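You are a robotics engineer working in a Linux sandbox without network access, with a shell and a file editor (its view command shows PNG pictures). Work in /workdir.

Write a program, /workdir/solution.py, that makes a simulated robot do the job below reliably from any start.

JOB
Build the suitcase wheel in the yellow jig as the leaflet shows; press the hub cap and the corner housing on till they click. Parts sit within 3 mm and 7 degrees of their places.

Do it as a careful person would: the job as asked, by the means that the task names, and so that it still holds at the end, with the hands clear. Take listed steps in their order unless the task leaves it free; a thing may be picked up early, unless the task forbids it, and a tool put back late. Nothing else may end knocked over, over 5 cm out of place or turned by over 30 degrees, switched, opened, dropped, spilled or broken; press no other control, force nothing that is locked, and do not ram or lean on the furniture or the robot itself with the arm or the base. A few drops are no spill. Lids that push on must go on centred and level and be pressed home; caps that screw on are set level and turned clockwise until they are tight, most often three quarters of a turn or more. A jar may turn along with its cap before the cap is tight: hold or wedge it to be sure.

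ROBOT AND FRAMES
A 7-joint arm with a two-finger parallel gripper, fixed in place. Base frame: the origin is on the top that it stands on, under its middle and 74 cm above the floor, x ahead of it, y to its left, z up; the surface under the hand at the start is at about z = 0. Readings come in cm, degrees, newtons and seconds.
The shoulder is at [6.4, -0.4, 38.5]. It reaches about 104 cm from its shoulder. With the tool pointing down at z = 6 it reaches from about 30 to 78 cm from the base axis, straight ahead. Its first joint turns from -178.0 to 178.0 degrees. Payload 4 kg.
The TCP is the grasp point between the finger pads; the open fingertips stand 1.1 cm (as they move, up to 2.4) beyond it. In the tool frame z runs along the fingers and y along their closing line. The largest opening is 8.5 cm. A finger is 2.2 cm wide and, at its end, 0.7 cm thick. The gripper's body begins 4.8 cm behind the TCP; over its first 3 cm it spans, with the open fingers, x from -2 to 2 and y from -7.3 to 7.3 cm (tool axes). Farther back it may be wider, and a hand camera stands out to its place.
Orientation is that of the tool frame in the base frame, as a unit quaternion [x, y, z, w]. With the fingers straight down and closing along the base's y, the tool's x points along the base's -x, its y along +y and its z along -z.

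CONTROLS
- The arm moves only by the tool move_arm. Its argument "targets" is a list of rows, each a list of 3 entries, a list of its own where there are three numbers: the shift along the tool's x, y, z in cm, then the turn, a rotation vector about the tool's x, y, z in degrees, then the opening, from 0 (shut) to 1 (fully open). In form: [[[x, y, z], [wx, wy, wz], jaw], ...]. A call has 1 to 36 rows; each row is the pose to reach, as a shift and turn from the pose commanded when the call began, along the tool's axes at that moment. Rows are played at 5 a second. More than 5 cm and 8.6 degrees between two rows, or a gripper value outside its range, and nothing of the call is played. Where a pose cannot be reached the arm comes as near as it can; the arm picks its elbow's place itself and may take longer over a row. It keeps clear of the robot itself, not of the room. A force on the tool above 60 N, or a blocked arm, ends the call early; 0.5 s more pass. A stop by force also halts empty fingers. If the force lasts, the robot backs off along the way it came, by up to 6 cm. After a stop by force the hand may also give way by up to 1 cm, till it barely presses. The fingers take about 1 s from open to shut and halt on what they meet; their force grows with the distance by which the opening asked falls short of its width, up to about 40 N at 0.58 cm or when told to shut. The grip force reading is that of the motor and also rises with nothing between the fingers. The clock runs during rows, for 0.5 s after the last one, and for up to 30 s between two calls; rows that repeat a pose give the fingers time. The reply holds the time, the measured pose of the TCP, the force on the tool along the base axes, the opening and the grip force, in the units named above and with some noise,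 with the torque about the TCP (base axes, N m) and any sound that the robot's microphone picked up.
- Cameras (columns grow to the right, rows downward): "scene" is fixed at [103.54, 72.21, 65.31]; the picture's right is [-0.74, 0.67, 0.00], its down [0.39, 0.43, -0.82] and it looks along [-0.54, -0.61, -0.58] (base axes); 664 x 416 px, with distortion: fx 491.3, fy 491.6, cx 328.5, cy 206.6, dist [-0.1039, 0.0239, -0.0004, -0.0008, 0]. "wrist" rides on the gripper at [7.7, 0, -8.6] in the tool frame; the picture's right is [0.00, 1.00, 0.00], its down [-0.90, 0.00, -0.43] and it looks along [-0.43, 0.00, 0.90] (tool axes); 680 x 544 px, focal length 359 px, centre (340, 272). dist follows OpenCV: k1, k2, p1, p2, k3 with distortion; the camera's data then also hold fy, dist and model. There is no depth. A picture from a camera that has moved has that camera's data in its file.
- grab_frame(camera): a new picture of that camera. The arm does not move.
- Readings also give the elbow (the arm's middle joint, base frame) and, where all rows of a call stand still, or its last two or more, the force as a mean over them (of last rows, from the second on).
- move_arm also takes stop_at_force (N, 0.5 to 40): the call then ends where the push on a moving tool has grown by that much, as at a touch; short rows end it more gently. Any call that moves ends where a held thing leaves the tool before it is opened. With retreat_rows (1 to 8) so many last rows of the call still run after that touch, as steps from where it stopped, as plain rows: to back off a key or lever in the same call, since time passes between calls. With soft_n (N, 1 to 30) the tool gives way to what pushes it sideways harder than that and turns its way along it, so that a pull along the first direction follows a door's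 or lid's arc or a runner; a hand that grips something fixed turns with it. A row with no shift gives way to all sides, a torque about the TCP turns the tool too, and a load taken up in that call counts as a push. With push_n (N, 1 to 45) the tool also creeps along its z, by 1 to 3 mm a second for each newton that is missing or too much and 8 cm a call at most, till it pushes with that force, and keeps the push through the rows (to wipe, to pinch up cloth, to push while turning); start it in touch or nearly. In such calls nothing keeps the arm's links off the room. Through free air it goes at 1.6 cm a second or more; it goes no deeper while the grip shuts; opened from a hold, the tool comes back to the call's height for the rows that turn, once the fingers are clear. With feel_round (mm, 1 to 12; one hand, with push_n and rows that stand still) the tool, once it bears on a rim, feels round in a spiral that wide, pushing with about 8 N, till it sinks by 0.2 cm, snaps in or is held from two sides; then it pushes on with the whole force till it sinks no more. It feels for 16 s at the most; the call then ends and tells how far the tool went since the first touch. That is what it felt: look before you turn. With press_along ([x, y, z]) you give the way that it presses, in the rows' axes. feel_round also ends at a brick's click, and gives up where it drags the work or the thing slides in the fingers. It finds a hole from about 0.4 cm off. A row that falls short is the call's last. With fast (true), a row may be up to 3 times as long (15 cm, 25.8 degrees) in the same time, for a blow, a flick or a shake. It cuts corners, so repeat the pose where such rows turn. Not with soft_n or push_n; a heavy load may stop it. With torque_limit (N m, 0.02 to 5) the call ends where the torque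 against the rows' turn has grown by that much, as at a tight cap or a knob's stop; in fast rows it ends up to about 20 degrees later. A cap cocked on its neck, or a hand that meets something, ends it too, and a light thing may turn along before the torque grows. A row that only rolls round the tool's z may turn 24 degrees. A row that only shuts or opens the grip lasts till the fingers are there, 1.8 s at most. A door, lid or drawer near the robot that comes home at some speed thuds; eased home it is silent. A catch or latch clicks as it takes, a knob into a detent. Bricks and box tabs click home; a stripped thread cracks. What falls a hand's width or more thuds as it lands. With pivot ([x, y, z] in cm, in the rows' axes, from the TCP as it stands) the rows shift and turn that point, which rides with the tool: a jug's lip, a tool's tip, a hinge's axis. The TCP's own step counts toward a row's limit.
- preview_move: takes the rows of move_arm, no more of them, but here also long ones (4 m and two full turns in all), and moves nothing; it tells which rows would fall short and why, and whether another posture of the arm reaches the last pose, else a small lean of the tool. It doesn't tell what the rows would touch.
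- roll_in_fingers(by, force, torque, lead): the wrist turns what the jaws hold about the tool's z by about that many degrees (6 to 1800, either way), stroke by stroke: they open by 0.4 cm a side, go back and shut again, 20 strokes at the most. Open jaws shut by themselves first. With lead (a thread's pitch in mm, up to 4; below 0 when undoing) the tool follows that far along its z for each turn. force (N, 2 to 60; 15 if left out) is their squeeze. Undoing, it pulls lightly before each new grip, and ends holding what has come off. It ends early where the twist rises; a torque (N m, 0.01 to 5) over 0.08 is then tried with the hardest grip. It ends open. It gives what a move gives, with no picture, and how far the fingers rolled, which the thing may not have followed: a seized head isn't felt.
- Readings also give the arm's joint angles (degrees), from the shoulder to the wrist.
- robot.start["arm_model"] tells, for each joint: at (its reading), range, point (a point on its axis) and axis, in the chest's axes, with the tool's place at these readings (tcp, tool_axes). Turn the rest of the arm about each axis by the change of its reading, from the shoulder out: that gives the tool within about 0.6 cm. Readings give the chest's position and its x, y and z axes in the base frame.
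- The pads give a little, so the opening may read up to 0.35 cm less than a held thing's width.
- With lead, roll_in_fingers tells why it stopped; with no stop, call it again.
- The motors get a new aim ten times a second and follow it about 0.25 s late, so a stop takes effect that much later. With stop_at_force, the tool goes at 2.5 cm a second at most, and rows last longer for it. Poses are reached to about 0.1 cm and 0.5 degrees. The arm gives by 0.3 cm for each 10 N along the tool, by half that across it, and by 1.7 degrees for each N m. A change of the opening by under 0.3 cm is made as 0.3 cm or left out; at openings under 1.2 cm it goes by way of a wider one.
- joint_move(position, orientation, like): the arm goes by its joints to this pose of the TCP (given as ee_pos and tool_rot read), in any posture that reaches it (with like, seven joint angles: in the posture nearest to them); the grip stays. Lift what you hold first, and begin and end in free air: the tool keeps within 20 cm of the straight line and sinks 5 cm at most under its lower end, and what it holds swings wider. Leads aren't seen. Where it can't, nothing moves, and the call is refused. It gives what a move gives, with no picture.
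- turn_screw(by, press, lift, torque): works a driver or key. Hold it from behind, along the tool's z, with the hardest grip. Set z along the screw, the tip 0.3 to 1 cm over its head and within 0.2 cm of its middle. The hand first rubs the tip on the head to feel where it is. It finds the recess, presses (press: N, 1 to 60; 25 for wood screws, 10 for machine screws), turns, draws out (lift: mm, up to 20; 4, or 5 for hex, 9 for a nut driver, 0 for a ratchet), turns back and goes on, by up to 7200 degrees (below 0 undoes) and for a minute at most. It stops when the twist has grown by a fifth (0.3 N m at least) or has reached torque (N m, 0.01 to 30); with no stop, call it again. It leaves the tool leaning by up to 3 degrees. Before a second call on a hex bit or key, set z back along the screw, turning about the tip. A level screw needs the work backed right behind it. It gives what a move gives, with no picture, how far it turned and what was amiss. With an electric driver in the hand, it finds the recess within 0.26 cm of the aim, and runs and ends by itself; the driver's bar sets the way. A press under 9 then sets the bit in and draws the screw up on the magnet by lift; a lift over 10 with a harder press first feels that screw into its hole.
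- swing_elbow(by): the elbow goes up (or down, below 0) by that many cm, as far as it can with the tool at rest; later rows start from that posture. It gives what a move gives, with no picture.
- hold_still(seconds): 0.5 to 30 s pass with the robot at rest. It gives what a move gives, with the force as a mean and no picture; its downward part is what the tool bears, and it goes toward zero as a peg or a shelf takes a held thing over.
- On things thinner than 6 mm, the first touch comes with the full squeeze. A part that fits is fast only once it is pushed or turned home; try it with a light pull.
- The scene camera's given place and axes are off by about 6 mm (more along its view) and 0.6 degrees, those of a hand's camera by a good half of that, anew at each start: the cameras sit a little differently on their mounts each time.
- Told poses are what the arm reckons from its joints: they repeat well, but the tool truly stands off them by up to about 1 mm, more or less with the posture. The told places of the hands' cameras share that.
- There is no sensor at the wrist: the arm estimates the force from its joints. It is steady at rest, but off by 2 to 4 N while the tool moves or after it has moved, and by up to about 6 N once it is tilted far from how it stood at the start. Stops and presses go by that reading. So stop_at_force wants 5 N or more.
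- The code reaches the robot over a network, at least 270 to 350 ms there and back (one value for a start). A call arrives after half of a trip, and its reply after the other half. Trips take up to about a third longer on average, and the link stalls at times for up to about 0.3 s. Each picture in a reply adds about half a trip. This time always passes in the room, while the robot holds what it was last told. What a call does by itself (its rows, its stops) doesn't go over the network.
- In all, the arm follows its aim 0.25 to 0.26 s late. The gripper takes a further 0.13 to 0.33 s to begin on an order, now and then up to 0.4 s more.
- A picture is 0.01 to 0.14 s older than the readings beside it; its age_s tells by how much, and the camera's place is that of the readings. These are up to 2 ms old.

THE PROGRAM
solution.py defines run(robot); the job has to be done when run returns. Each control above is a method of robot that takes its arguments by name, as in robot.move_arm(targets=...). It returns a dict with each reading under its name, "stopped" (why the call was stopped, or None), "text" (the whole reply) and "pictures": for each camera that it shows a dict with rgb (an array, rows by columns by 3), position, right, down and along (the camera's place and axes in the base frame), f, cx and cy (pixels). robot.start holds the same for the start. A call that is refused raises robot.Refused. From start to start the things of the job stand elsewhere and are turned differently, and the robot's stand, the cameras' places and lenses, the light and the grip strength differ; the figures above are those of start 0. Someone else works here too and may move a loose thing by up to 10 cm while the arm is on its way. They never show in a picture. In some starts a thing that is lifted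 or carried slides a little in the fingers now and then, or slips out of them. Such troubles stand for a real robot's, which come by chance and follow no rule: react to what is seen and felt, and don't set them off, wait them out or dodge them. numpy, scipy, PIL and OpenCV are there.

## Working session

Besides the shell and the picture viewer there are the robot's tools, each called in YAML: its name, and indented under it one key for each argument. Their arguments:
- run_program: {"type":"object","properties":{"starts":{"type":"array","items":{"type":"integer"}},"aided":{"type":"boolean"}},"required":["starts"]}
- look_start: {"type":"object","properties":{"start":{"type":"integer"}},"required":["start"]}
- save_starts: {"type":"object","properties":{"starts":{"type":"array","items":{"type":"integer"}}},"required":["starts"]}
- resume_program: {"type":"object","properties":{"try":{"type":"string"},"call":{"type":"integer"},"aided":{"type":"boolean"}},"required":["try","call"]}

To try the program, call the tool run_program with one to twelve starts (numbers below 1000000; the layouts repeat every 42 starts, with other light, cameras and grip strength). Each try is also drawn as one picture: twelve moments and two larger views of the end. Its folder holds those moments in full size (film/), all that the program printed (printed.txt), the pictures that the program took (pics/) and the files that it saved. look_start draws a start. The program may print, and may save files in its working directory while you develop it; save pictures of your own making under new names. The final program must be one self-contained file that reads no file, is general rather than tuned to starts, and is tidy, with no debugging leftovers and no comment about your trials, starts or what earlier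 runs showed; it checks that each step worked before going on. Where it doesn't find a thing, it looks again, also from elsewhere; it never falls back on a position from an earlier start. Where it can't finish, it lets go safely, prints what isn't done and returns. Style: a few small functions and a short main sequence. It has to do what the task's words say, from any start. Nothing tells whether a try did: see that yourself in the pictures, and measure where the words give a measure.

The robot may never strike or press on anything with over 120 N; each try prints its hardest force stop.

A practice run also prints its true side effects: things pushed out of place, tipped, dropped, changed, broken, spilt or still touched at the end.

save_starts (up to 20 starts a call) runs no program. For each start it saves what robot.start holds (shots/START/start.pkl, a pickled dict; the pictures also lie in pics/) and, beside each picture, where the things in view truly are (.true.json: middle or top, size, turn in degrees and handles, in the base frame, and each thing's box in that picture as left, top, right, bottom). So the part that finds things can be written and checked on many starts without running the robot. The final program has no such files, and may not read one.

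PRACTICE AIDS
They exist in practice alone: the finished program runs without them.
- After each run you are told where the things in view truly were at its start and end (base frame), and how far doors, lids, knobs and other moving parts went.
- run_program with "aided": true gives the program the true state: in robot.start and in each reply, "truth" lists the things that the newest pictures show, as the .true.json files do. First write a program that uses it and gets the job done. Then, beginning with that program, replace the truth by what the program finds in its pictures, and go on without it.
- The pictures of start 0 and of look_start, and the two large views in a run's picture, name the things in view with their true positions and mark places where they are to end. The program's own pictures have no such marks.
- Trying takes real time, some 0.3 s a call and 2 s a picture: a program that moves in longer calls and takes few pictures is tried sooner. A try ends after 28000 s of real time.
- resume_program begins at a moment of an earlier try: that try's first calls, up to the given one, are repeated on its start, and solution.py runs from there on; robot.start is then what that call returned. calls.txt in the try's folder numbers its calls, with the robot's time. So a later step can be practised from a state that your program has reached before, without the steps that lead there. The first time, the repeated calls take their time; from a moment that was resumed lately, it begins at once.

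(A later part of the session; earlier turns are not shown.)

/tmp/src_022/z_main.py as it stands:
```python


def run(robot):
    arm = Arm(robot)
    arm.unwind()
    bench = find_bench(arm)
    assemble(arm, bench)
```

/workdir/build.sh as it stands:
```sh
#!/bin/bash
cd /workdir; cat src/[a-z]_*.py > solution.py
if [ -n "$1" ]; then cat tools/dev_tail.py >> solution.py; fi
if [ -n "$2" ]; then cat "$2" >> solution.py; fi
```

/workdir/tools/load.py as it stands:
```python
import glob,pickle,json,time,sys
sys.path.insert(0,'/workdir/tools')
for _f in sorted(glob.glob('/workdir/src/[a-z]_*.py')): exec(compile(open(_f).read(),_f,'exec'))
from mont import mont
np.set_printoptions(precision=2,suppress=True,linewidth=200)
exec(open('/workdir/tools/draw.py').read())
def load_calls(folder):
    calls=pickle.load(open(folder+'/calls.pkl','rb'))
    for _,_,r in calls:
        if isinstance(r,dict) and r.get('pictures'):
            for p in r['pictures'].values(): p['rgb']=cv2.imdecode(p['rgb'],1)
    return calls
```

```bash
cd /workdir; cat src/g_work.py src/z_main.py; cat tools/dev_tail.py; cat tools/x_drop.py
```

```text
# ---------------------------------------------------------------- looking round


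def look_at(arm, target, distance, slant):
    arm.follow(arc(polar(arm.aim), polar(camera_pose(target, distance, 0, slant))))
    return arm.look()


def scene_picture(arm):
    return Picture(arm.robot.grab_frame(camera="scene")["pictures"]["scene"])


def find_bench(arm):
    """Find the jig and the leaflet, and on the way learn how the camera sits on the hand."""
    scenes = [Picture(arm.robot.start["pictures"]["scene"]), scene_picture(arm)]
    spots = [apply(guess, (3.75, 0, 0)) for scene in scenes for guess in jig_guesses(scene)[:1]]
    spots += [apply(pose(SHOULDER[0], rz=turn), (50, 0, 0)) for turn in (15, 45, -15, -45, 75, -75)]
    mounts = [find_mount(arm.robot.start["pictures"]["wrist"], arm.robot.start["finger_gap"])]
    for spot in spots:
        picture = look_at(arm, spot, 46, 8)
        arm.table, picture.screens = picture.table, []
        mounts.append(find_mount(picture.data, arm.gap))
        arm.mount = best(mounts)[0]
        picture.camera = picture.tool @ arm.mount
        jig, match = find_jig(picture)
        if match > 0.5:
            leaflet, _ = best(find_leaflet(view, jig) for view in [*scenes, picture])
            return Bench(jig, leaflet)
    raise Trouble("the jig was not found")


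def view(arm, bench, *where):
    travel(arm, bench, viewpoint(bench, *where))
    return arm.look()


def survey_spots(bench):
    """Points to look at that together cover the table round the jig."""
    return [apply(pose(SHOULDER[0], rz=heading(bench.jig[:3, 3]) + turn), (radius, 0, 0))
            for turn in (0, 20, -20) for radius in (45, 70, 24)]


def examine(arm, bench, part, centre):
    """The part's pose and its match, if the patch at centre is that part, seen closely from three sides."""
    level = bench.jig[2, 3]
    pictures = [view(arm, bench, (*centre, level + 1), 26, *side) for side in ((17, -5), (17, 5), (-5, 0))]
    found = [bench.strays(picture, part, centre) for picture in pictures]
    outlines = [outline for outline, middle, _ in found[0][:2] if norm(middle - centre) < 4]
    fits = [recognise(pictures, part, outline, level) for outline in outlines]
    if part is PIN:
        fits = [fit for fit in fits if lean_of(fit[0]) < 35] + [lying_pin(pictures, outline, level) for outline in outlines]
    return best(fit for fit in fits if -0.9 < apply(fit[0], part.points)[:, 2].min() - level < 5)


def hunt(arm, bench, part):
    """The pose of a part that may lie anywhere and any way up: each patch of its colour gets a close look."""
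    spots, tried = survey_spots(bench), []
    near = bench.astray.get(part, spots[0])
    arm.open(FULL_GAP)
    for spot in [(*near[:2], bench.jig[2, 3])] + spots:
        picture = view(arm, bench, spot, 46)
        bench.notice(picture)
        for _, centre, _ in bench.strays(picture, part, near)[:4]:
            if any(norm(centre - other) < 2 for other in tried):
                continue
            tried.append(centre)
            with suppress(Trouble):
                place, match = examine(arm, bench, part, centre)
                if match > 0.16:
                    bench.astray[part] = place[:3, 3]
                    return place
    raise Trouble("it was not found")


def locate(arm, bench, part):
    """Where the part lies; the table is looked over until it turns up."""
    for spot in [] if part in bench.astray else survey_spots(bench):
        if bench.places(part):
            return bench.places(part)[0][0]
        bench.notice(view(arm, bench, spot, 46))
    return hunt(arm, bench, part)


# ---------------------------------------------------------------- taking a part and putting it down


def measure(picture, part, place, slack):
    """The true pose of a part that lies near place."""
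    guess = search(picture, part.shapes, [place], slack)
    return refine([picture], part.shapes, guess, (0.3, 0.3, 0.3, 0.4, 0.4, 3 * bool(part.grip)))


def track(arm, picture, part):
    """Measure the part's pose in the hand anew: it may have slid down between the pads, or moved freely."""
    picture.screens = [(pads(arm.gap), picture.tool)]
    place = picture.tool @ arm.held
    pivot = inv(place) @ pose(*apply(picture.tool, (0, 0, fingertip(arm.gap) - 0.3)), rz=yaw_of(picture.tool))
    tight, loose = (0.015, 0.015, 0.1, 0.2, 0.4, 0.2), (0.15, 0.02, 0.15, 0.3, 3, 0.3)
    guesses = [(raised(place, -slide), tight, 0.03 * bool(slide)) for slide in (0, 0.25, 0.5, 0.8, 1.1, 1.5, -0.25, -0.5)]
    guesses += [(place, loose, 0.08)]
    fits = [(refine([picture], part.shapes, guess, spread, pivot), doubt) for guess, spread, doubt in guesses]
    arm.held, match = best((inv(picture.tool) @ place, match - doubt) for (place, match), doubt in fits)
    return match


def confirm(picture, part, place, slack):
    """The part's exact place, if it still lies where it was seen."""
    exact, match = measure(picture, part, place, slack)
    if match < 0.35 or marked(picture, part, exact) < 0.5:
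        raise Trouble("it is no longer where it was seen")
    return exact


def reach_in(arm, start, tool):
    """Bring the open fingers round a part, from start to a little above this pose."""
    if not arm.follow(line(arm.aim, start, 3) + line(start, raised(tool, 0.6), 0.5), stop_at_force=8):
        raise Trouble("the hand met something on its way down")


def grasp(arm, place, grip, width, deeper):
    """Go down to the grip, or by up to deeper below it till the fingertips feel the ground, and shut them."""
    tool = place @ grip
    start, spring = raised(tool, 0.45), fingertip(width) - fingertip(arm.gap) - 0.08
    if not arm.follow([start] * 2 + line(start, raised(tool, -deeper), 0.12), stop_at_force=6):
        _log("TOUCH", "tilt %.0f" % slope_of(tool), (arm.tool - tool)[:3, 3], arm.force)
        arm.move(raised(tool, (arm.tool - tool)[2, 3] + spring))
    arm.open(0)
    if abs(arm.gap - width + 0.1) > 0.3:
        raise Trouble("the fingers missed it")
    arm.holding, arm.held = width, inv(raised(tool, (arm.tool - tool)[2, 3])) @ place


def take(arm, bench, part, place, grip):
    """Pick up a part that stands upright, measuring it on the way in and in the hand."""
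    arm.open(opening(part.width))
    travel(arm, bench, hover(place @ grip))
    bench.notice_leaflet(scene_picture(arm))
    picture = arm.look()
    bench.notice(picture)
    place = confirm(picture, part, place, 1)
    bench.forget(part, place)
    grip = plan_grip(bench, part, place)
    start = hover(raised(place @ grip, 0.6))
    if norm(coordinates(inv(arm.aim) @ start)[3:]) > 20:
        travel(arm, bench, start)
    reach_in(arm, start, place @ grip)
    place = confirm(arm.look(), part, place, 0.4)
    bench.astray[part] = place[:3, 3]
    grasp(arm, place, grip, part.width, 0.7 * (part.band[0] == 0))
    track(arm, arm.look(), part)
    arm.move(raised(arm.aim, 2), step=0.5)


def set_down(arm, bench, part, rest):
    """Put the held part on the table, turned like rest, and return its place."""
    place = plan_rest(bench, part, arm, rest)
    target = place @ inv(arm.held)
    travel(arm, bench, raised(target, 7))
    arm.follow([raised(target, height) for height in np.r_[6.5:1.4:-0.5, 1.2:-1:-0.15]], stop_at_force=6)
    arm.move(raised(target, (arm.tool - target)[2, 3] + 0.08))
    _log("SET DOWN", part.name, (arm.tool - target)[:3, 3], "up", rest[2, :3], "polar", polar(target))
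    bench.astray[part] = place[:3, 3]
    arm.open(opening(arm.holding))
    arm.move(raised(arm.aim, 6), step=1)
    return place


def turn_over(arm, bench, part, place):
    """Move a part that has toppled, or lies on something, to a clear spot and toward upright; returns its new place."""
    bench.notice(view(arm, bench, survey_spots(bench)[0], 46))
    bench.forget(part, place)
    grip, width, rest = plan_turn(bench, part, place)
    arm.open(opening(width))
    travel(arm, bench, raised(place @ grip, 7))
    reach_in(arm, arm.aim, place @ grip)
    grasp(arm, place, grip, width, 0.6)
    arm.move(raised(arm.aim, 2), step=0.5)
    place = set_down(arm, bench, part, rest)
    return place if lean_of(rest) < 20 else hunt(arm, bench, part)


def fetch(arm, bench, part):
    """Take the part so that it can be mounted."""
    place = locate(arm, bench, part)
    for _ in range(6):
        bench.forget(part, place)
        try:
            grip = plan_grip(bench, part, place)
        except Trouble:
            place = turn_over(arm, bench, part, place)
        else:
            return take(arm, bench, part, place, grip)
    raise Trouble("it does not come upright")


# ---------------------------------------------------------------- mounting a part


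def sight_jig(bench, picture, carried):
    picture.screens = picture.screens + carried + bench.stack()
    jig, match = refine([picture], JIG, bench.jig, (0.2, 0.2, 0.2, 0.3, 0.3, 0.3), reaches=(7, 5, 3, 2, 2))
    if match > 0.4:
        bench.jig = jig


def short_of(bench, part, seat, distance):
    """The part's pose at this distance from its seat, on the side from which it is put on."""
    return bench.jig @ pose(*np.multiply(part.side, distance)) @ seat


def offset_of(bench, part, place):
    return (inv(bench.jig) @ place)[:3, 3] - part.seat


def line_up(arm, bench, part, seat):
    """Bring the held part in front of its seat, looking at both."""
    for _ in range(5):
        picture = arm.look()
        if track(arm, picture, part) < 0.2:
            raise Trouble("it has shifted in the fingers")
        picture.screens = [(fingers(arm.gap), picture.tool)]
        sight_jig(bench, picture, [(part.shapes, picture.tool @ arm.held)])
        target = short_of(bench, part, seat, part.stroke + 0.7) @ inv(arm.held)
        error = coordinates(inv(arm.tool) @ target)
        if norm(error[:3]) < 0.3 and norm(error[3:]) < 1.5:
            break
        arm.move(target, step=1.5)


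def thread(arm, bench, part, seat):
    """Feed the part on as far as it goes lightly, and return how far it is from its seat.

    Where it butts against the tip, it is tried again a little aside."""
    across = np.eye(3)[np.equal(part.side, 0)]
    for aside in (0, 0), (0, 0), (0.13, 0), (-0.13, 0), (0, 0.13), (0, -0.13), (0.25, 0), (-0.25, 0):
        line_up(arm, bench, part, seat)
        start, end = (short_of(bench, part, pose(*aside @ across) @ seat, distance) @ inv(arm.held)
                      for distance in (part.stroke + 0.5, shortfall(part) - 0.5))
        arm.follow([start] * 2 + line(start, end, 0.2), stop_at_force=7)
        _log("ENDED AT", part.name, offset_of(bench, part, arm.tool @ arm.held), "stroke", part.stroke, "aside", aside)
        left = offset_of(bench, part, arm.tool @ arm.held) @ part.side
        if part is PIN or left < part.stroke - 0.2:
            return left
        arm.move(short_of(bench, part, seat, part.stroke + 0.7) @ inv(arm.held))
    raise Trouble("it does not go on")


def mount(arm, bench, part):
    """Put the held part on, push it on if it sits tight, and let go."""
    seat = plan_seat(bench, part, arm.held)
    before = short_of(bench, part, seat, part.stroke + 1.5)
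    travel(arm, bench, raised(before, max(0.0, 7.5 + part.height * (part is FORK) - before[2, 3])) @ inv(arm.held))
    arm.clicked = False
    left = thread(arm, bench, part, seat) - shortfall(part)
    if part.clicks or part is not PIN and left > 0.2:
        goal = short_of(bench, part, seat, shortfall(part)) @ inv(arm.held)
        arm.push(goal, -bench.jig[:3, :3] @ part.side, part.clicks)
        _log("PUSHED TO", offset_of(bench, part, arm.tool @ arm.held), arm.clicked)
    bench.astray[part] = arm.tool[:3, 3]
    arm.open(part.width + 0.9)
    arm.move(raised(arm.aim, 7), step=1.5)


def press(arm, bench, part):
    """Press the part home with the fingertips, which pass on both sides of the pin."""
    gap = 0 if part.clicks else 0.95
    top = part.shapes[0].high if part is FORK else part.points[:, 2].max()
    tips = np.add(part.seat, (4.1, 0, -0.8) if part is HOUSING else (0, 0, top))
    goal = backed(bench.jig @ pose(*tips, rz=180 * (abs(polar(bench.jig @ FLIP)[5]) > 90)) @ FLIP, fingertip(gap))
    way = -bench.jig[:3, :3] @ part.side
    start = pose(*way * -(part.stroke + 0.8)) @ goal
    travel(arm, bench, raised(start, max(0.0, 11 - start[2, 3])))
    arm.open(gap)
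    arm.follow(line(arm.aim, start, 1) + line(start, pose(*way * 0.3) @ goal, 0.25), stop_at_force=7)
    _log("PRESS from", (arm.tool - goal)[:3, 3])
    arm.push(goal, way, part.clicks)
    _log("PRESSED to", (arm.tool - goal)[:3, 3], arm.clicked)
    if gap:
        arm.open(2.2)
    arm.move(pose(*way * -0.7) @ arm.aim)
    arm.move(raised(arm.aim, 7), step=1.5)


def standing_off(arm, bench, part):
    """How far short of its seat the part is seen on the pin, on the stem or in the pocket; None if it is not there."""
    picture, seat = arm.look(), pose(*part.seat)
    sight_jig(bench, picture, [(part.shapes, bench.jig @ seat)])
    picture.screens = [(fingers(arm.gap), picture.tool)]
    spread = *0.04 + 0.3 * np.array(part.side), 0.4, 0.4, 2 * bool(part.grip)
    place, match = best(refine([picture], part.shapes, short_of(bench, part, seat, distance), spread)
                        for distance in np.arange(0, part.stroke + 0.3, 0.25))
    offset = offset_of(bench, part, place)
    left = offset @ part.side
    _log("RESTS AT", offset, round(match, 2), "mark %.2f" % marked(picture, part, place), "lean %.1f" % lean_of(inv(bench.jig) @ place))
    if match * marked(picture, part, place) > 0.22 and norm(np.cross(offset, part.side)) < 0.3:
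        return left


def seated(arm, bench, part, slack):
    """Whether the part was heard to click home or, if it is not one that clicks, is seen to sit in its place."""
    if part.clicks and arm.clicked:
        return True
    left = standing_off(arm, bench, part)
    if left is None:
        raise Trouble("it is not in its place")
    return left < slack and not part.clicks


def is_on(arm, bench, part):
    """Whether a part that was last seen near its seat is still there, if not yet home."""
    seat = apply(bench.jig, part.seat)
    if norm((bench.astray.get(part, np.inf) - seat)[:2]) > 8:
        return False
    arm.open(FULL_GAP)
    travel(arm, bench, viewpoint(bench, seat, 20, 30))
    return standing_off(arm, bench, part) is not None


def install(arm, bench, part):
    """Fetch one part, mount it, and press it home if it is not there yet."""
    if not is_on(arm, bench, part):
        fetch(arm, bench, part)
        mount(arm, bench, part)
    if shortfall(part) or not seated(arm, bench, part, 0.35):
        if part is not PIN:
            press(arm, bench, part)
        if not seated(arm, bench, part, 0.55):
            raise Trouble("it does not go home")
    bench.mounted.append(part)
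    arm.clicked = False


def let_go(arm, bench, part):
    """Empty the hand, on a clear spot if it gets there, and lift it."""
    with suppress(Trouble):
        if arm.holding:
            set_down(arm, bench, part, pose(0, 0, 0, *coordinates(arm.tool @ arm.held)[3:]))
    with suppress(Trouble):
        if arm.holding:
            arm.move(raised(arm.aim, -arm.aim[2, 3]), step=0.4, stop_at_force=6)
    if arm.jaw == 0:
        bench.astray[part] = arm.tool[:3, 3]
    arm.open(max(arm.gap, opening(part.width)))
    arm.move(raised(arm.aim, max(0.0, 14.5 - arm.aim[2, 3])))


def assemble(arm, bench):
    """Mount the parts in the leaflet's order; a step that did not work is begun again, up to ten times."""
    setbacks = []
    while len(bench.mounted) < len(STEPS):
        part = STEPS[len(bench.mounted)]
        try:
            install(arm, bench, part)
        except Trouble as trouble:
            print(f"{part.name}: {trouble}")
            _log("TROUBLE", part.name, trouble)
            setbacks.append(part)
            let_go(arm, bench, part)
            if setbacks.count(part) > 10:
                raise
            if bench.mounted == [PIN] and not is_on(arm, bench, PIN):
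                bench.mounted.pop()


def run(robot):
    arm, bench = Arm(robot), None
    try:
        arm.unwind()
        bench = find_bench(arm)
        assemble(arm, bench)
        arm.move(raised(arm.aim, 10))
        print("The wheel is built.")
    except Trouble as trouble:
        left = STEPS[len(bench.mounted):] if bench else STEPS
        print(f"Giving up: {trouble}. Not mounted: {', '.join(part.name for part in left)}.")


# ======================= development harness (not part of the final program)
import pickle as _pickle, traceback as _tb
np.set_printoptions(precision=2, suppress=True, linewidth=200)
_LOG = []
_STATE = dict(n=0, pic=0, truth=None, live=True, ov=[])


def _log(*a):
    _LOG.append(" ".join(str(x) for x in a))


def _pack(reply):
    r = dict(reply)
    if r.get("pictures"):
        r["pictures"] = {c: {**p, "rgb": cv2.imencode(".png", p["rgb"], [cv2.IMWRITE_PNG_COMPRESSION, 1])[1]} for c, p in r["pictures"].items()}
    return r


class _Recorder:
    def __init__(self, robot):
        self._robot, self.start, self.Refused = robot, robot.start, robot.Refused
        self.calls = [("start", {}, _pack(robot.start))]

    def __getattr__(self, name):
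        def call(**kw):
            try:
                r = getattr(self._robot, name)(**kw)
            except self.Refused as e:
                _log("REFUSED", name, e); self.calls.append((name, kw, str(e))); raise
            _STATE["n"] += 1
            if _STATE["live"]:
                self.calls.append((name, kw, _pack(r)))
            if name == "grab_frame":
                _STATE["pic"] += 1; _STATE["truth"] = r.get("truth")
                _log(f"#{_STATE['n']} picture {_STATE['pic']} {kw['camera']}")
                if r.get("truth") and _STATE.get("jig") is not None:
                    near = [t for t in r["truth"] if "centre" in t and norm(np.array(t["centre"][:2]) - _STATE["jig"][:2, 3]) < 9]
                    if near: _log("   truth", "; ".join(f"{t['name'].split()[-1]} {t['centre']} t{t.get('tilt')} {t.get('foot_top_z')}" for t in near))
            elif "ee_pos" in r:
                extra = [l for l in r["text"].split("\n") if l.split(":")[0] not in ("clock", "ee_pos", "tool_rot", "contact_force", "mean force", "torque", "finger_gap", "gripper_force", "joint angles", "elbow", "joints allow a turn about the tool's z of", "chest position", "chest axes")]
                opts = {k: v for k, v in kw.items() if k != "targets"}
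                _log(f"#{_STATE['n']} {name[:4]} n={len(kw.get('targets', []))} t={r['clock']} p={r['ee_pos']} F={r['contact_force']} gap={r['finger_gap']} el={r['elbow'][2]:.0f} q7={r['joint angles'][6]:.0f}", opts or "", " | ".join(extra).replace("the force on the tool changed by as much as was asked; the commanded pose now lies on the row's line, as far along as the tool got", "touch")[:300])
            return r
        return call


def overlay(picture,things,zoom=None,size=600,base=None):
    """things: list of (shapes, place). zoom: None or (centre pixel, half size)"""
    img=np.clip(picture.tones*np.array([190,185,170]),0,255).astype(np.uint8)[...,::-1].copy()
    pts=[]
    for shapes,place in things:
        _,px,_=visible_edges(picture,shapes,inv(picture.camera)@place,spacing=3)
        pts.append(px)
    if zoom is None: c=np.array([340,272]); h=340; 
    elif zoom=='auto':
        a=pts[0] if len(pts[0]) else np.array([[340.,272]])
        c=(a.min(0)+a.max(0))/2; h=max(25,(a.max(0)-a.min(0)).max()*0.75)
    else: c,h=np.array(zoom[0]),zoom[1]
    k=size/(2*h)
    M=np.array([[k,0,size/2-k*c[0]],[0,k,size/2-k*c[1]]])
    out=cv2.warpAffine(img,M,(size,size),flags=cv2.INTER_CUBIC)
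    cols=[(0,255,0),(255,0,255),(255,255,0),(0,128,255)]
    for i,px in enumerate(pts):
        for p in px@M[:,:2].T+M[:,2]:
            cv2.circle(out,(int(p[0]*16),int(p[1]*16)),12,cols[i%4],-1,cv2.LINE_AA,4)
    return out


def _wrap(name, after):
    inner = globals()[name]

    def outer(*a, **k):
        r = inner(*a, **k)
        after(r, *a, **k)
        return r
    globals()[name] = outer


def _tile(picture, things, text, zoom="auto"):
    img = overlay(picture, things, zoom, 320)
    cv2.putText(img, f"{_STATE['pic']} {text}", (3, 14), 0, 0.45, (0, 255, 255), 1)
    _STATE["ov"].append(img)


def _m(r, picture, part, place, slack):
    _log("   measure", part.name, r[0][:3, 3], "d", r[0][:3, 3] - place[:3, 3], "tilt", r[0][:2, 2] * 57.3, "m %.2f" % r[1])
    _tile(picture, [(part.shapes, r[0])], "meas %.2f" % r[1])


def _t(r, arm, picture, part):
    old = _STATE.get("held", (None, None))
    old = old[1] if old[0] is part else arm.held
    _STATE["held"] = part, arm.held
    _log("   track", part.name, arm.held[:3, 3], "d", coordinates(arm.held @ inv(old))[3:], arm.held[:3, 3] - old[:3, 3], "m %.2f" % r)
    _tile(picture, [(part.shapes, picture.tool @ arm.held)], "track %.2f" % r)


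def _r(r, pictures, part, outline, level):
    _STATE["views"] = pictures
    _log("   recognised", part.name, r[0][:3, 3], "up", r[0][2, :3], "low %.2f" % (apply(r[0], part.points)[:, 2].min() - level), "m %.2f" % r[1])


def _so(r, arm, bench, part):
    picture = _STATE["last"]
    _tile(picture, [(part.shapes, short_of(bench, part, pose(*part.seat), r or 0))], "left %s" % (r if r is None else round(r, 2)))
    if part is not HOUSING:
        other = STEPS[STEPS.index(part) + 1]
        fake = type("A", (), dict(look=lambda: picture, gap=arm.gap))
        n, jig = len(_LOG), bench.jig
        _standing_off(fake, bench, other)
        _LOG[n:], bench.jig = ["   absent " + other.name + _LOG[-1][8:]], jig
        _STATE["ov"].pop()


_standing_off = standing_off
_look = Arm.look
Arm.look = lambda self: _STATE.__setitem__("last", _look(self)) or _STATE["last"]


def _j(r, bench, picture, carried):
    _STATE["jig"] = bench.jig
    _log("   jig", bench.jig[:3, 3], "yaw %.2f" % yaw_of(bench.jig), bench.jig[:2, 2] * 57.3, "m %.2f" % refine([picture], JIG, bench.jig, [1e-3] * 6, reaches=(2,))[1])
    _tile(picture, [(JIG, bench.jig)], "jig", ((340, 300), 230))


def _g(r, bench, part, place):
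    _log("   grip", part.name, "at", place[:3, 3], "lean %.0f" % lean_of(place), "polar", polar(place @ r))


def _gt(r, bench, part, place):
    _log("TURN", part.name, "at", place[:3, 3], "lean %.0f" % lean_of(place), "polar", polar(place @ r[0]).round(), f"-> lean {lean_of(r[2]):.0f} slope {slope_of(r[2] @ r[0]):.0f} tip in part", apply(r[0], (0, 0, fingertip(r[1]))))


def _e(r, arm, bench, part, centre):
    near = [t for t in _STATE["truth"] or [] if "centre" in t and norm(np.array(t["centre"][:2]) - centre) < 5]
    _log("EXAMINED", part.name, centre, "m %.2f" % r[1], "" if r[0] is None else f"{apply(r[0], (part.points.min(0) + part.points.max(0)) / 2)} lean {lean_of(r[0]):.0f}",
         "; ".join(f"{t['name'].split()[-1]} {t['centre']} t{t.get('tilt')}" for t in near))
    for picture in _STATE.pop("views", [])[:2] if r[0] is not None else []:
        _tile(picture, [(part.shapes, r[0])], "recog %.2f" % r[1])


_wrap("recognise", _r); _wrap("measure", _m); _wrap("track", _t); _wrap("sight_jig", _j); _wrap("plan_grip", _g); _wrap("plan_turn", _gt); _wrap("examine", _e); _wrap("standing_off", _so)
_wrap("plan_seat", lambda r, bench, part, held: _log("   seat", "tool yaw in jig %.0f" % yaw_of(r @ inv(held)), polar(bench.jig @ r @ inv(held))))
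_follow = Arm.follow


def _f(self, path, **options):
    try:
        r = _follow(self, path, **options)
    except Trouble:
        _LOG[-1] += " err=lost"; raise
    e = coordinates(inv(path[-1]) @ self.tool)
    _LOG[-1] += f" err={((self.tool - path[-1])[:3, 3] * 100).round().astype(int).tolist()} {norm(e[3:]):.1f}"
    return r


Arm.follow = _f
_notice = Bench.notice


def _n(self, picture):
    _notice(self, picture)
    _log("   notice", "; ".join(f"{k.name.split()[-1]}{p[:2, 3].round(1)}{m:.2f}" for k, v in self.loose.items() for p, m in v))


Bench.notice = _n
_run = run


def run(robot):
    rec = _Recorder(robot)
    try:
        _run(rec)
    except Exception:
        _log(_tb.format_exc()); print(_tb.format_exc()[-300:])
    finally:
        if _STATE["live"]:
            open("log.txt", "w").write("\n".join(_LOG) + "\n")
            _pickle.dump(rec.calls, open("calls.pkl", "wb"))
            ov = _STATE["ov"]
            for k in range(0, len(ov), 20):
                page = (ov[k:k + 20] + [np.zeros_like(ov[0])] * 20)[:min(20, (len(ov) - k + 4) // 5 * 5)]
                cv2.imwrite(f"ov{k // 20}.jpg", np.vstack([np.hstack(page[i:i + 5]) for i in range(0, len(page), 5)]))


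# ---- drop experiment: drop each part on its way, then recover it and put it down again
def _drop(robot, arm, bench, part, rng):
    target = raised(bench.jig @ plan_seat(bench, part, arm.held) @ inv(arm.held), 6)
    up, over = (raised(place, max(0.0, 14.5 - place[2, 3])) for place in (arm.aim, target))
    path = line(arm.aim, up, 3) + arc(polar(up), polar(over))
    path = path + [path[-1]]
    k = int(rng.integers(3, len(path)))
    path = path[:k + 2] + [path[:k + 2][-1]] * 2
    rows = [coordinates(inv(arm.aim) @ p) for p in path]
    wide = min(1.0, (part.width + 1.5) / FULL_GAP)
    arm.read(robot.move_arm(targets=[[r[:3].tolist(), r[3:].tolist(), wide if i >= k - 1 else 0.0] for i, r in enumerate(rows)]))
    arm.aim, arm.jaw, arm.holding = path[-1], wide, None
    bench.astray[part] = arm.tool[:3, 3]
    _log("DROPPED", part.name, "row", k, "of", len(path), "at", path[k][:3, 3])


def _run(robot):
    rng = np.random.default_rng(int(abs(robot.start["ee_pos"][0] * 100)) + SEED)
    arm = Arm(robot)
    arm.unwind()
    bench = find_bench(arm)
    for dropped, part in ORDER:
        for attempt in range(3):
            try:
                if attempt:
                    let_go(arm, bench, part)
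                else:
                    fetch(arm, bench, dropped)
                    _drop(robot, arm, bench, dropped, rng)
                    bench.astray[part] = bench.astray[dropped]
                fetch(arm, bench, part)
                _log("RECOVERED", part.name)
                bench.places(part).append((set_down(arm, bench, part, part.rests[0]), 0.01))
                break
            except Trouble as t:
                _log("TROUBLE", part.name, t)
```

```bash
cd /workdir; export OMP_NUM_THREADS=1; ./build.sh dev; cat /tmp/p3.py; for p in cap wheel pin; do timeout 250 python3 /tmp/p3.py $p | tail -15; done
```

```text
exec(open('tools/load.py').read())
import types
from multiprocessing import Pool
_log=lambda *a:None
H=pickle.load(open('/tmp/housings.pkl','rb'))
def settle(part,p,rest):
    up=rest[2,:3]; lean=lean_of(rest)
    stable={HOUSING:[(0,0,1),(1,0,0),(0,-1,0)],FORK:[r[2,:3] for r in FORK.rests[:4]],PIN:[r[2,:3] for r in PIN.rests]}.get(part)
    if stable is None: new=np.array([0,0,1.]) if lean<80 else up
    else: new=max(np.array(stable,float),key=lambda s:s@up)
    turned=righting(p[:3,:3]@new)@p
    return resting(part,turned,(*apply(p,part.points.mean(0))[:2],0))
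def sim(job):
    name,part,r,place=job
    part=STEPS[part]
    b=Bench(r['jig'],r['leaflet']); b.board=[(BOARD,x) for x in r['board']]; b.mounted=STEPS[:STEPS.index(part)]
    out=f"{name:14s}"; t0=time.time()
    try:
        for k in range(6):
            try:
                g=plan_grip(b,part,place); out+=" mount"; break
            except Trouble: pass
            grip,width,rest=plan_turn(b,part,place)
            p2=plan_rest(b,part,types.SimpleNamespace(held=inv(grip),holding=width),rest)
            f=lambda t:"(%.0f %.0f %.0f)"%tuple(polar(t)[3:].round()+0)
            out+=f" {f(place@grip)}>{f(p2@grip)}R{np.argmax([x[2,:3]@rest[2,:3] for x in part.rests])}w{width:.0f}" if V else f" R{np.argmax([x[2,:3]@rest[2,:3] for x in part.rests])}"
            place=settle(part,p2,rest)
    except Trouble as t: out+=" FAIL"
    return out
V=len(sys.argv)>2
jobs=[]
if sys.argv[1]=='housing':
    jobs=[('real%d'%i,7,r,r['place']) for i,r in enumerate(H)]
    ups=[(-.78,.44,-.44),(0,-1,0),(1,0,0),(0,0,1)]; k=7
elif sys.argv[1]=='fork': ups=[x[2,:3] for x in FORK.rests[:4]]; k=3
elif sys.argv[1]=='cap': ups=[(1,0,0),(0,0.01,-1)]; k=6
elif sys.argv[1]=='wheel': ups=[(1,0,0),(0,0.01,-1)]; k=5
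elif sys.argv[1]=='pin': ups=[PIN.rests[1][2,:3]]; k=0
for u,up in enumerate(ups):
    for yaw,rad in ((0,40),(70,50),(140,60),(210,33),(280,70)):
        jobs.append((f'up{u} y{yaw} r{rad}',k,H[0],resting(STEPS[k],pose(rz=yaw)@righting(np.array(up,float)),apply(pose(6,rz=42),(rad,0,0)))))
with Pool(2) as pool:
    for o in pool.map(sim,jobs,1): print(o)
up0 y0 r40     R2 mount
up0 y70 r50    R2 mount
up0 y140 r60   R2 mount
up0 y210 r33   R2 mount
up0 y280 r70   R2 mount
up1 y0 r40     R5 R3 R1 mount
up1 y70 r50    R5 R3 R1 mount
up1 y140 r60   R4 R0 mount
up1 y210 r33   R5 R4 R2 mount
up1 y280 r70   R4 R2 mount
up0 y0 r40     R2 mount
up0 y70 r50    R2 mount
up0 y140 r60   R2 mount
up0 y210 r33   R0 mount
up0 y280 r70   R2 mount
up1 y0 r40     R4 R2 mount
up1 y70 r50    R4 R2 mount
up1 y140 r60   R0 mount
up1 y210 r33   R3 R1 mount
up1 y280 r70   R2 mount
up0 y0 r40     R1 R0 mount
up0 y70 r50    R0 mount
up0 y140 r60   R1 R0 mount
up0 y210 r33   R1 R0 mount
up0 y280 r70   R1 R0 mount
```

```bash
cd /workdir; ./build.sh dev tools/x_drop.py; echo 'SEED, ORDER = 1, [(HOUSING, HOUSING), (FORK, FORK)]' >> solution.py; cat tools/rec.sh
```

```text
#!/bin/bash
for r in "$@"; do echo "== $r"; grep -E "^(DROPPED|EXAMINED|TURN|SET DOWN|RECOVERED|TROUBLE|Traceback|[A-Za-z]*Error)|commanded pose is now|blocked|thud|above 60" $r/log.txt | sed -E 's/ +/ /g; s/\[ /[/g; s/ \]/]/g; s/\. / /g' | cut -c1-${W:-170}; done
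```

run_program:
  starts: [0,3,5,6,9,12]
  aided: true

```text
start 0: the program ran to its end; ended at 567 s after 250 calls; force stops 0; side effects: none; picture: runs/027_start0/film.png
truly, at the start (base frame, cm): axle pin middle [86.2, 12.2, 2.7], turned 20.0 degrees; spinner wheel middle [72.5, 29.5, 0.7], turned -55.0 degrees; ball bearing middle [40.5, 19.5, 0.3], turned 111.0 degrees; wheel fork middle [67.0, 3.3, 2.5], turned 24.0 degrees; ball bearing middle [28.4, 13.9, 0.3], turned -10.0 degrees; spinner wheel middle [38.6, 27.7, 0.7], turned 178.0 degrees; hub cap middle [29.8, -2.4, 0.6], turned 161.0 degrees; corner housing middle [42.4, 12.2, 2.8], turned -163.0 degrees
truly, at the end (base frame, cm): axle pin middle [86.2, 12.2, 2.7], turned 20.0 degrees; spinner wheel middle [72.5, 29.5, 0.7], turned -55.0 degrees; ball bearing middle [40.5, 19.5, 0.3], turned 111.0 degrees; wheel fork middle [50.9, 1.5, 1.6], turned -165.0 degrees; ball bearing middle [28.4, 13.9, 0.3], turned -10.0 degrees; spinner wheel middle [38.6, 27.7, 0.7], turned 178.0 degrees; hub cap middle [29.8, -2.4, 0.6], turned 161.0 degrees; corner housing middle [29.6, 37.9, 2.8], turned -66.0 degrees; wheel leaflet middle [63.2, -13.3, 13.3], turned -175.0 degrees; fork board middle [70.0, 4.5, 1.3], turned -173.0 degrees

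start 3: the program ran to its end; ended at 194 s after 80 calls; force stops 0; side effects: none; picture: runs/027_start3/film.png
truly, at the start (base frame, cm): axle pin middle [55.9, 12.4, 2.7], turned -30.0 degrees; spinner wheel middle [77.4, 27.0, 0.7], turned -159.0 degrees; ball bearing middle [44.8, 32.4, 0.3], turned 63.0 degrees; wheel fork middle [69.5, 16.0, 2.5], turned 11.0 degrees; ball bearing middle [22.4, 27.5, 0.3], turned 118.0 degrees; spinner wheel middle [25.1, 21.0, 0.7], turned 167.0 degrees; hub cap middle [28.5, 30.5, 0.6], turned -48.0 degrees; corner housing middle [32.5, 12.4, 2.8], turned -132.0 degrees
truly, at the end (base frame, cm): axle pin middle [55.9, 12.4, 2.7], turned -30.0 degrees; spinner wheel middle [77.5, 27.2, 0.7], turned -157.0 degrees; ball bearing middle [44.8, 32.4, 0.3], turned 63.0 degrees; wheel fork middle [86.5, 32.9, 1.6], turned 96.0 degrees; ball bearing middle [22.4, 27.5, 0.3], turned 118.0 degrees; spinner wheel middle [25.1, 21.0, 0.7], turned 167.0 degrees; hub cap middle [28.5, 30.5, 0.6], turned -48.0 degrees; corner housing middle [23.5, 41.1, 2.8], turned -57.0 degrees; wheel leaflet middle [39.5, -5.6, 13.3], turned -171.0 degrees; fork board middle [72.7, 16.5, 1.3], turned 175.0 degrees

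start 5: the program ran to its end; ended at 406 s after 143 calls; force stops 0; side effects: none; picture: runs/027_start5/film.png
truly, at the start (base frame, cm): axle pin middle [55.7, 19.4, 2.7], turned -58.0 degrees; spinner wheel middle [73.1, 19.6, 0.7], turned 105.0 degrees; ball bearing middle [59.6, 29.9, 0.3], turned 108.0 degrees; wheel fork middle [70.9, -1.9, 2.5], turned 19.0 degrees; ball bearing middle [61.3, -0.4, 0.3], turned 97.0 degrees; spinner wheel middle [34.0, 17.7, 0.7], turned -169.0 degrees; hub cap middle [55.7, 4.1, 0.6], turned -178.0 degrees; corner housing middle [46.0, 0.5, 2.8], turned -113.0 degrees; wheel leaflet middle [59.1, -20.7, 13.3], turned -175.0 degrees
truly, at the end (base frame, cm): axle pin middle [55.7, 19.4, 2.7], turned -58.0 degrees; spinner wheel middle [73.1, 19.6, 0.7], turned 105.0 degrees; ball bearing middle [59.6, 29.9, 0.3], turned 108.0 degrees; wheel fork middle [45.8, -2.0, 1.6], turned -171.0 degrees; ball bearing middle [61.3, -0.4, 0.3], turned 97.0 degrees; spinner wheel middle [34.0, 17.7, 0.7], turned -169.0 degrees; hub cap middle [55.7, 4.1, 0.6], turned -179.0 degrees; corner housing middle [41.1, 27.6, 2.8], turned -76.0 degrees; wheel leaflet middle [59.1, -20.7, 13.3], turned -175.0 degrees; fork board middle [74.1, -1.1, 1.3], turned -178.0 degrees

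start 6: the program ran to its end; ended at 553 s after 191 calls; force stops 0; side effects: none; picture: runs/027_start6/film.png
truly, at the start (base frame, cm): axle pin middle [67.7, 50.9, 2.7], turned 13.0 degrees; spinner wheel middle [58.6, 61.0, 0.7], turned -62.0 degrees; ball bearing middle [41.0, 51.4, 0.3], turned 71.0 degrees; wheel fork middle [52.2, 43.3, 2.5], turned 65.0 degrees; ball bearing middle [37.3, 31.5, 0.3], turned -83.0 degrees; spinner wheel middle [9.4, 31.3, 0.7], turned -129.0 degrees; hub cap middle [22.7, 58.1, 0.6], turned 76.0 degrees; corner housing middle [26.3, 23.9, 2.8], turned -97.0 degrees; wheel leaflet middle [57.2, 21.8, 13.3], turned -128.0 degrees; fork board middle [53.7, 46.2, 1.3], turned -132.0 degrees
truly, at the end (base frame, cm): axle pin middle [67.7, 50.9, 2.7], turned 13.0 degrees; spinner wheel middle [58.6, 61.0, 0.7], turned -62.0 degrees; ball bearing middle [41.0, 51.4, 0.3], turned 71.0 degrees; wheel fork middle [-2.2, 38.8, 1.6], turned -75.0 degrees; ball bearing middle [37.3, 31.5, 0.3], turned -83.0 degrees; spinner wheel middle [9.4, 31.3, 0.7], turned -129.0 degrees; hub cap middle [22.7, 58.1, 0.6], turned 76.0 degrees; corner housing middle [11.4, 44.2, 2.8], turned -31.0 degrees

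start 9: the program ran to its end; ended at 592 s after 201 calls; force stops 0; side effects: none; picture: runs/027_start9/film.png
truly, at the start (base frame, cm): axle pin middle [56.6, -5.6, 2.7], turned -23.0 degrees; spinner wheel middle [41.6, 26.6, 0.7], turned 149.0 degrees; ball bearing middle [48.0, -4.7, 0.3], turned -145.0 degrees; wheel fork middle [69.9, 2.2, 2.5], turned 35.0 degrees; ball bearing middle [40.0, -6.8, 0.3], turned 176.0 degrees; spinner wheel middle [28.8, 22.5, 0.7], turned 167.0 degrees; hub cap middle [40.8, -1.8, 0.6], turned -58.0 degrees; corner housing middle [22.4, 2.0, 2.8], turned -116.0 degrees
truly, at the end (base frame, cm): spinner wheel middle [41.6, 26.6, 0.7], turned 149.0 degrees; ball bearing middle [48.0, -4.7, 0.3], turned -145.0 degrees; wheel fork middle [67.0, 10.5, 1.6], turned -158.0 degrees; ball bearing middle [40.0, -6.8, 0.3], turned 176.0 degrees; spinner wheel middle [28.8, 22.5, 0.7], turned 167.0 degrees; hub cap middle [40.8, -1.8, 0.6], turned -58.0 degrees; corner housing middle [25.3, 34.5, 2.8], turned -116.0 degrees; fork board middle [72.7, 3.9, 1.3], turned -162.0 degrees; wheel leaflet middle [38.9, -21.1, 13.3], turned 178.0 degrees

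start 12: the program ran to its end; ended at 395 s after 140 calls; force stops 0; side effects: none; picture: runs/027_start12/film.png
truly, at the start (base frame, cm): axle pin middle [69.1, 32.0, 2.7], turned -69.0 degrees; spinner wheel middle [92.0, 21.5, 0.7], turned 103.0 degrees; ball bearing middle [51.6, 33.0, 0.3], turned 137.0 degrees; wheel fork middle [74.0, 11.3, 2.5], turned 6.0 degrees; ball bearing middle [63.7, 7.7, 0.3], turned -39.0 degrees; spinner wheel middle [31.1, 27.1, 0.7], turned 170.0 degrees; hub cap middle [42.9, 29.3, 0.6], turned 140.0 degrees; corner housing middle [43.4, 9.4, 2.8], turned -125.0 degrees; wheel leaflet middle [70.5, -6.7, 13.3], turned 176.0 degrees
truly, at the end (base frame, cm): axle pin middle [69.1, 32.0, 2.7], turned -69.0 degrees; spinner wheel middle [92.0, 21.5, 0.7], turned 103.0 degrees; ball bearing middle [51.6, 33.0, 0.3], turned 137.0 degrees; wheel fork middle [39.8, 20.7, 1.6], turned -145.0 degrees; ball bearing middle [63.8, 7.6, 0.3], turned -46.0 degrees; spinner wheel middle [31.1, 27.1, 0.7], turned 170.0 degrees; hub cap middle [42.9, 29.3, 0.6], turned 140.0 degrees; corner housing middle [26.4, 39.5, 2.8], turned -62.0 degrees; fork board middle [77.3, 11.4, 1.3], turned 169.0 degrees; wheel leaflet middle [70.5, -6.7, 13.3], turned 176.0 degrees
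```

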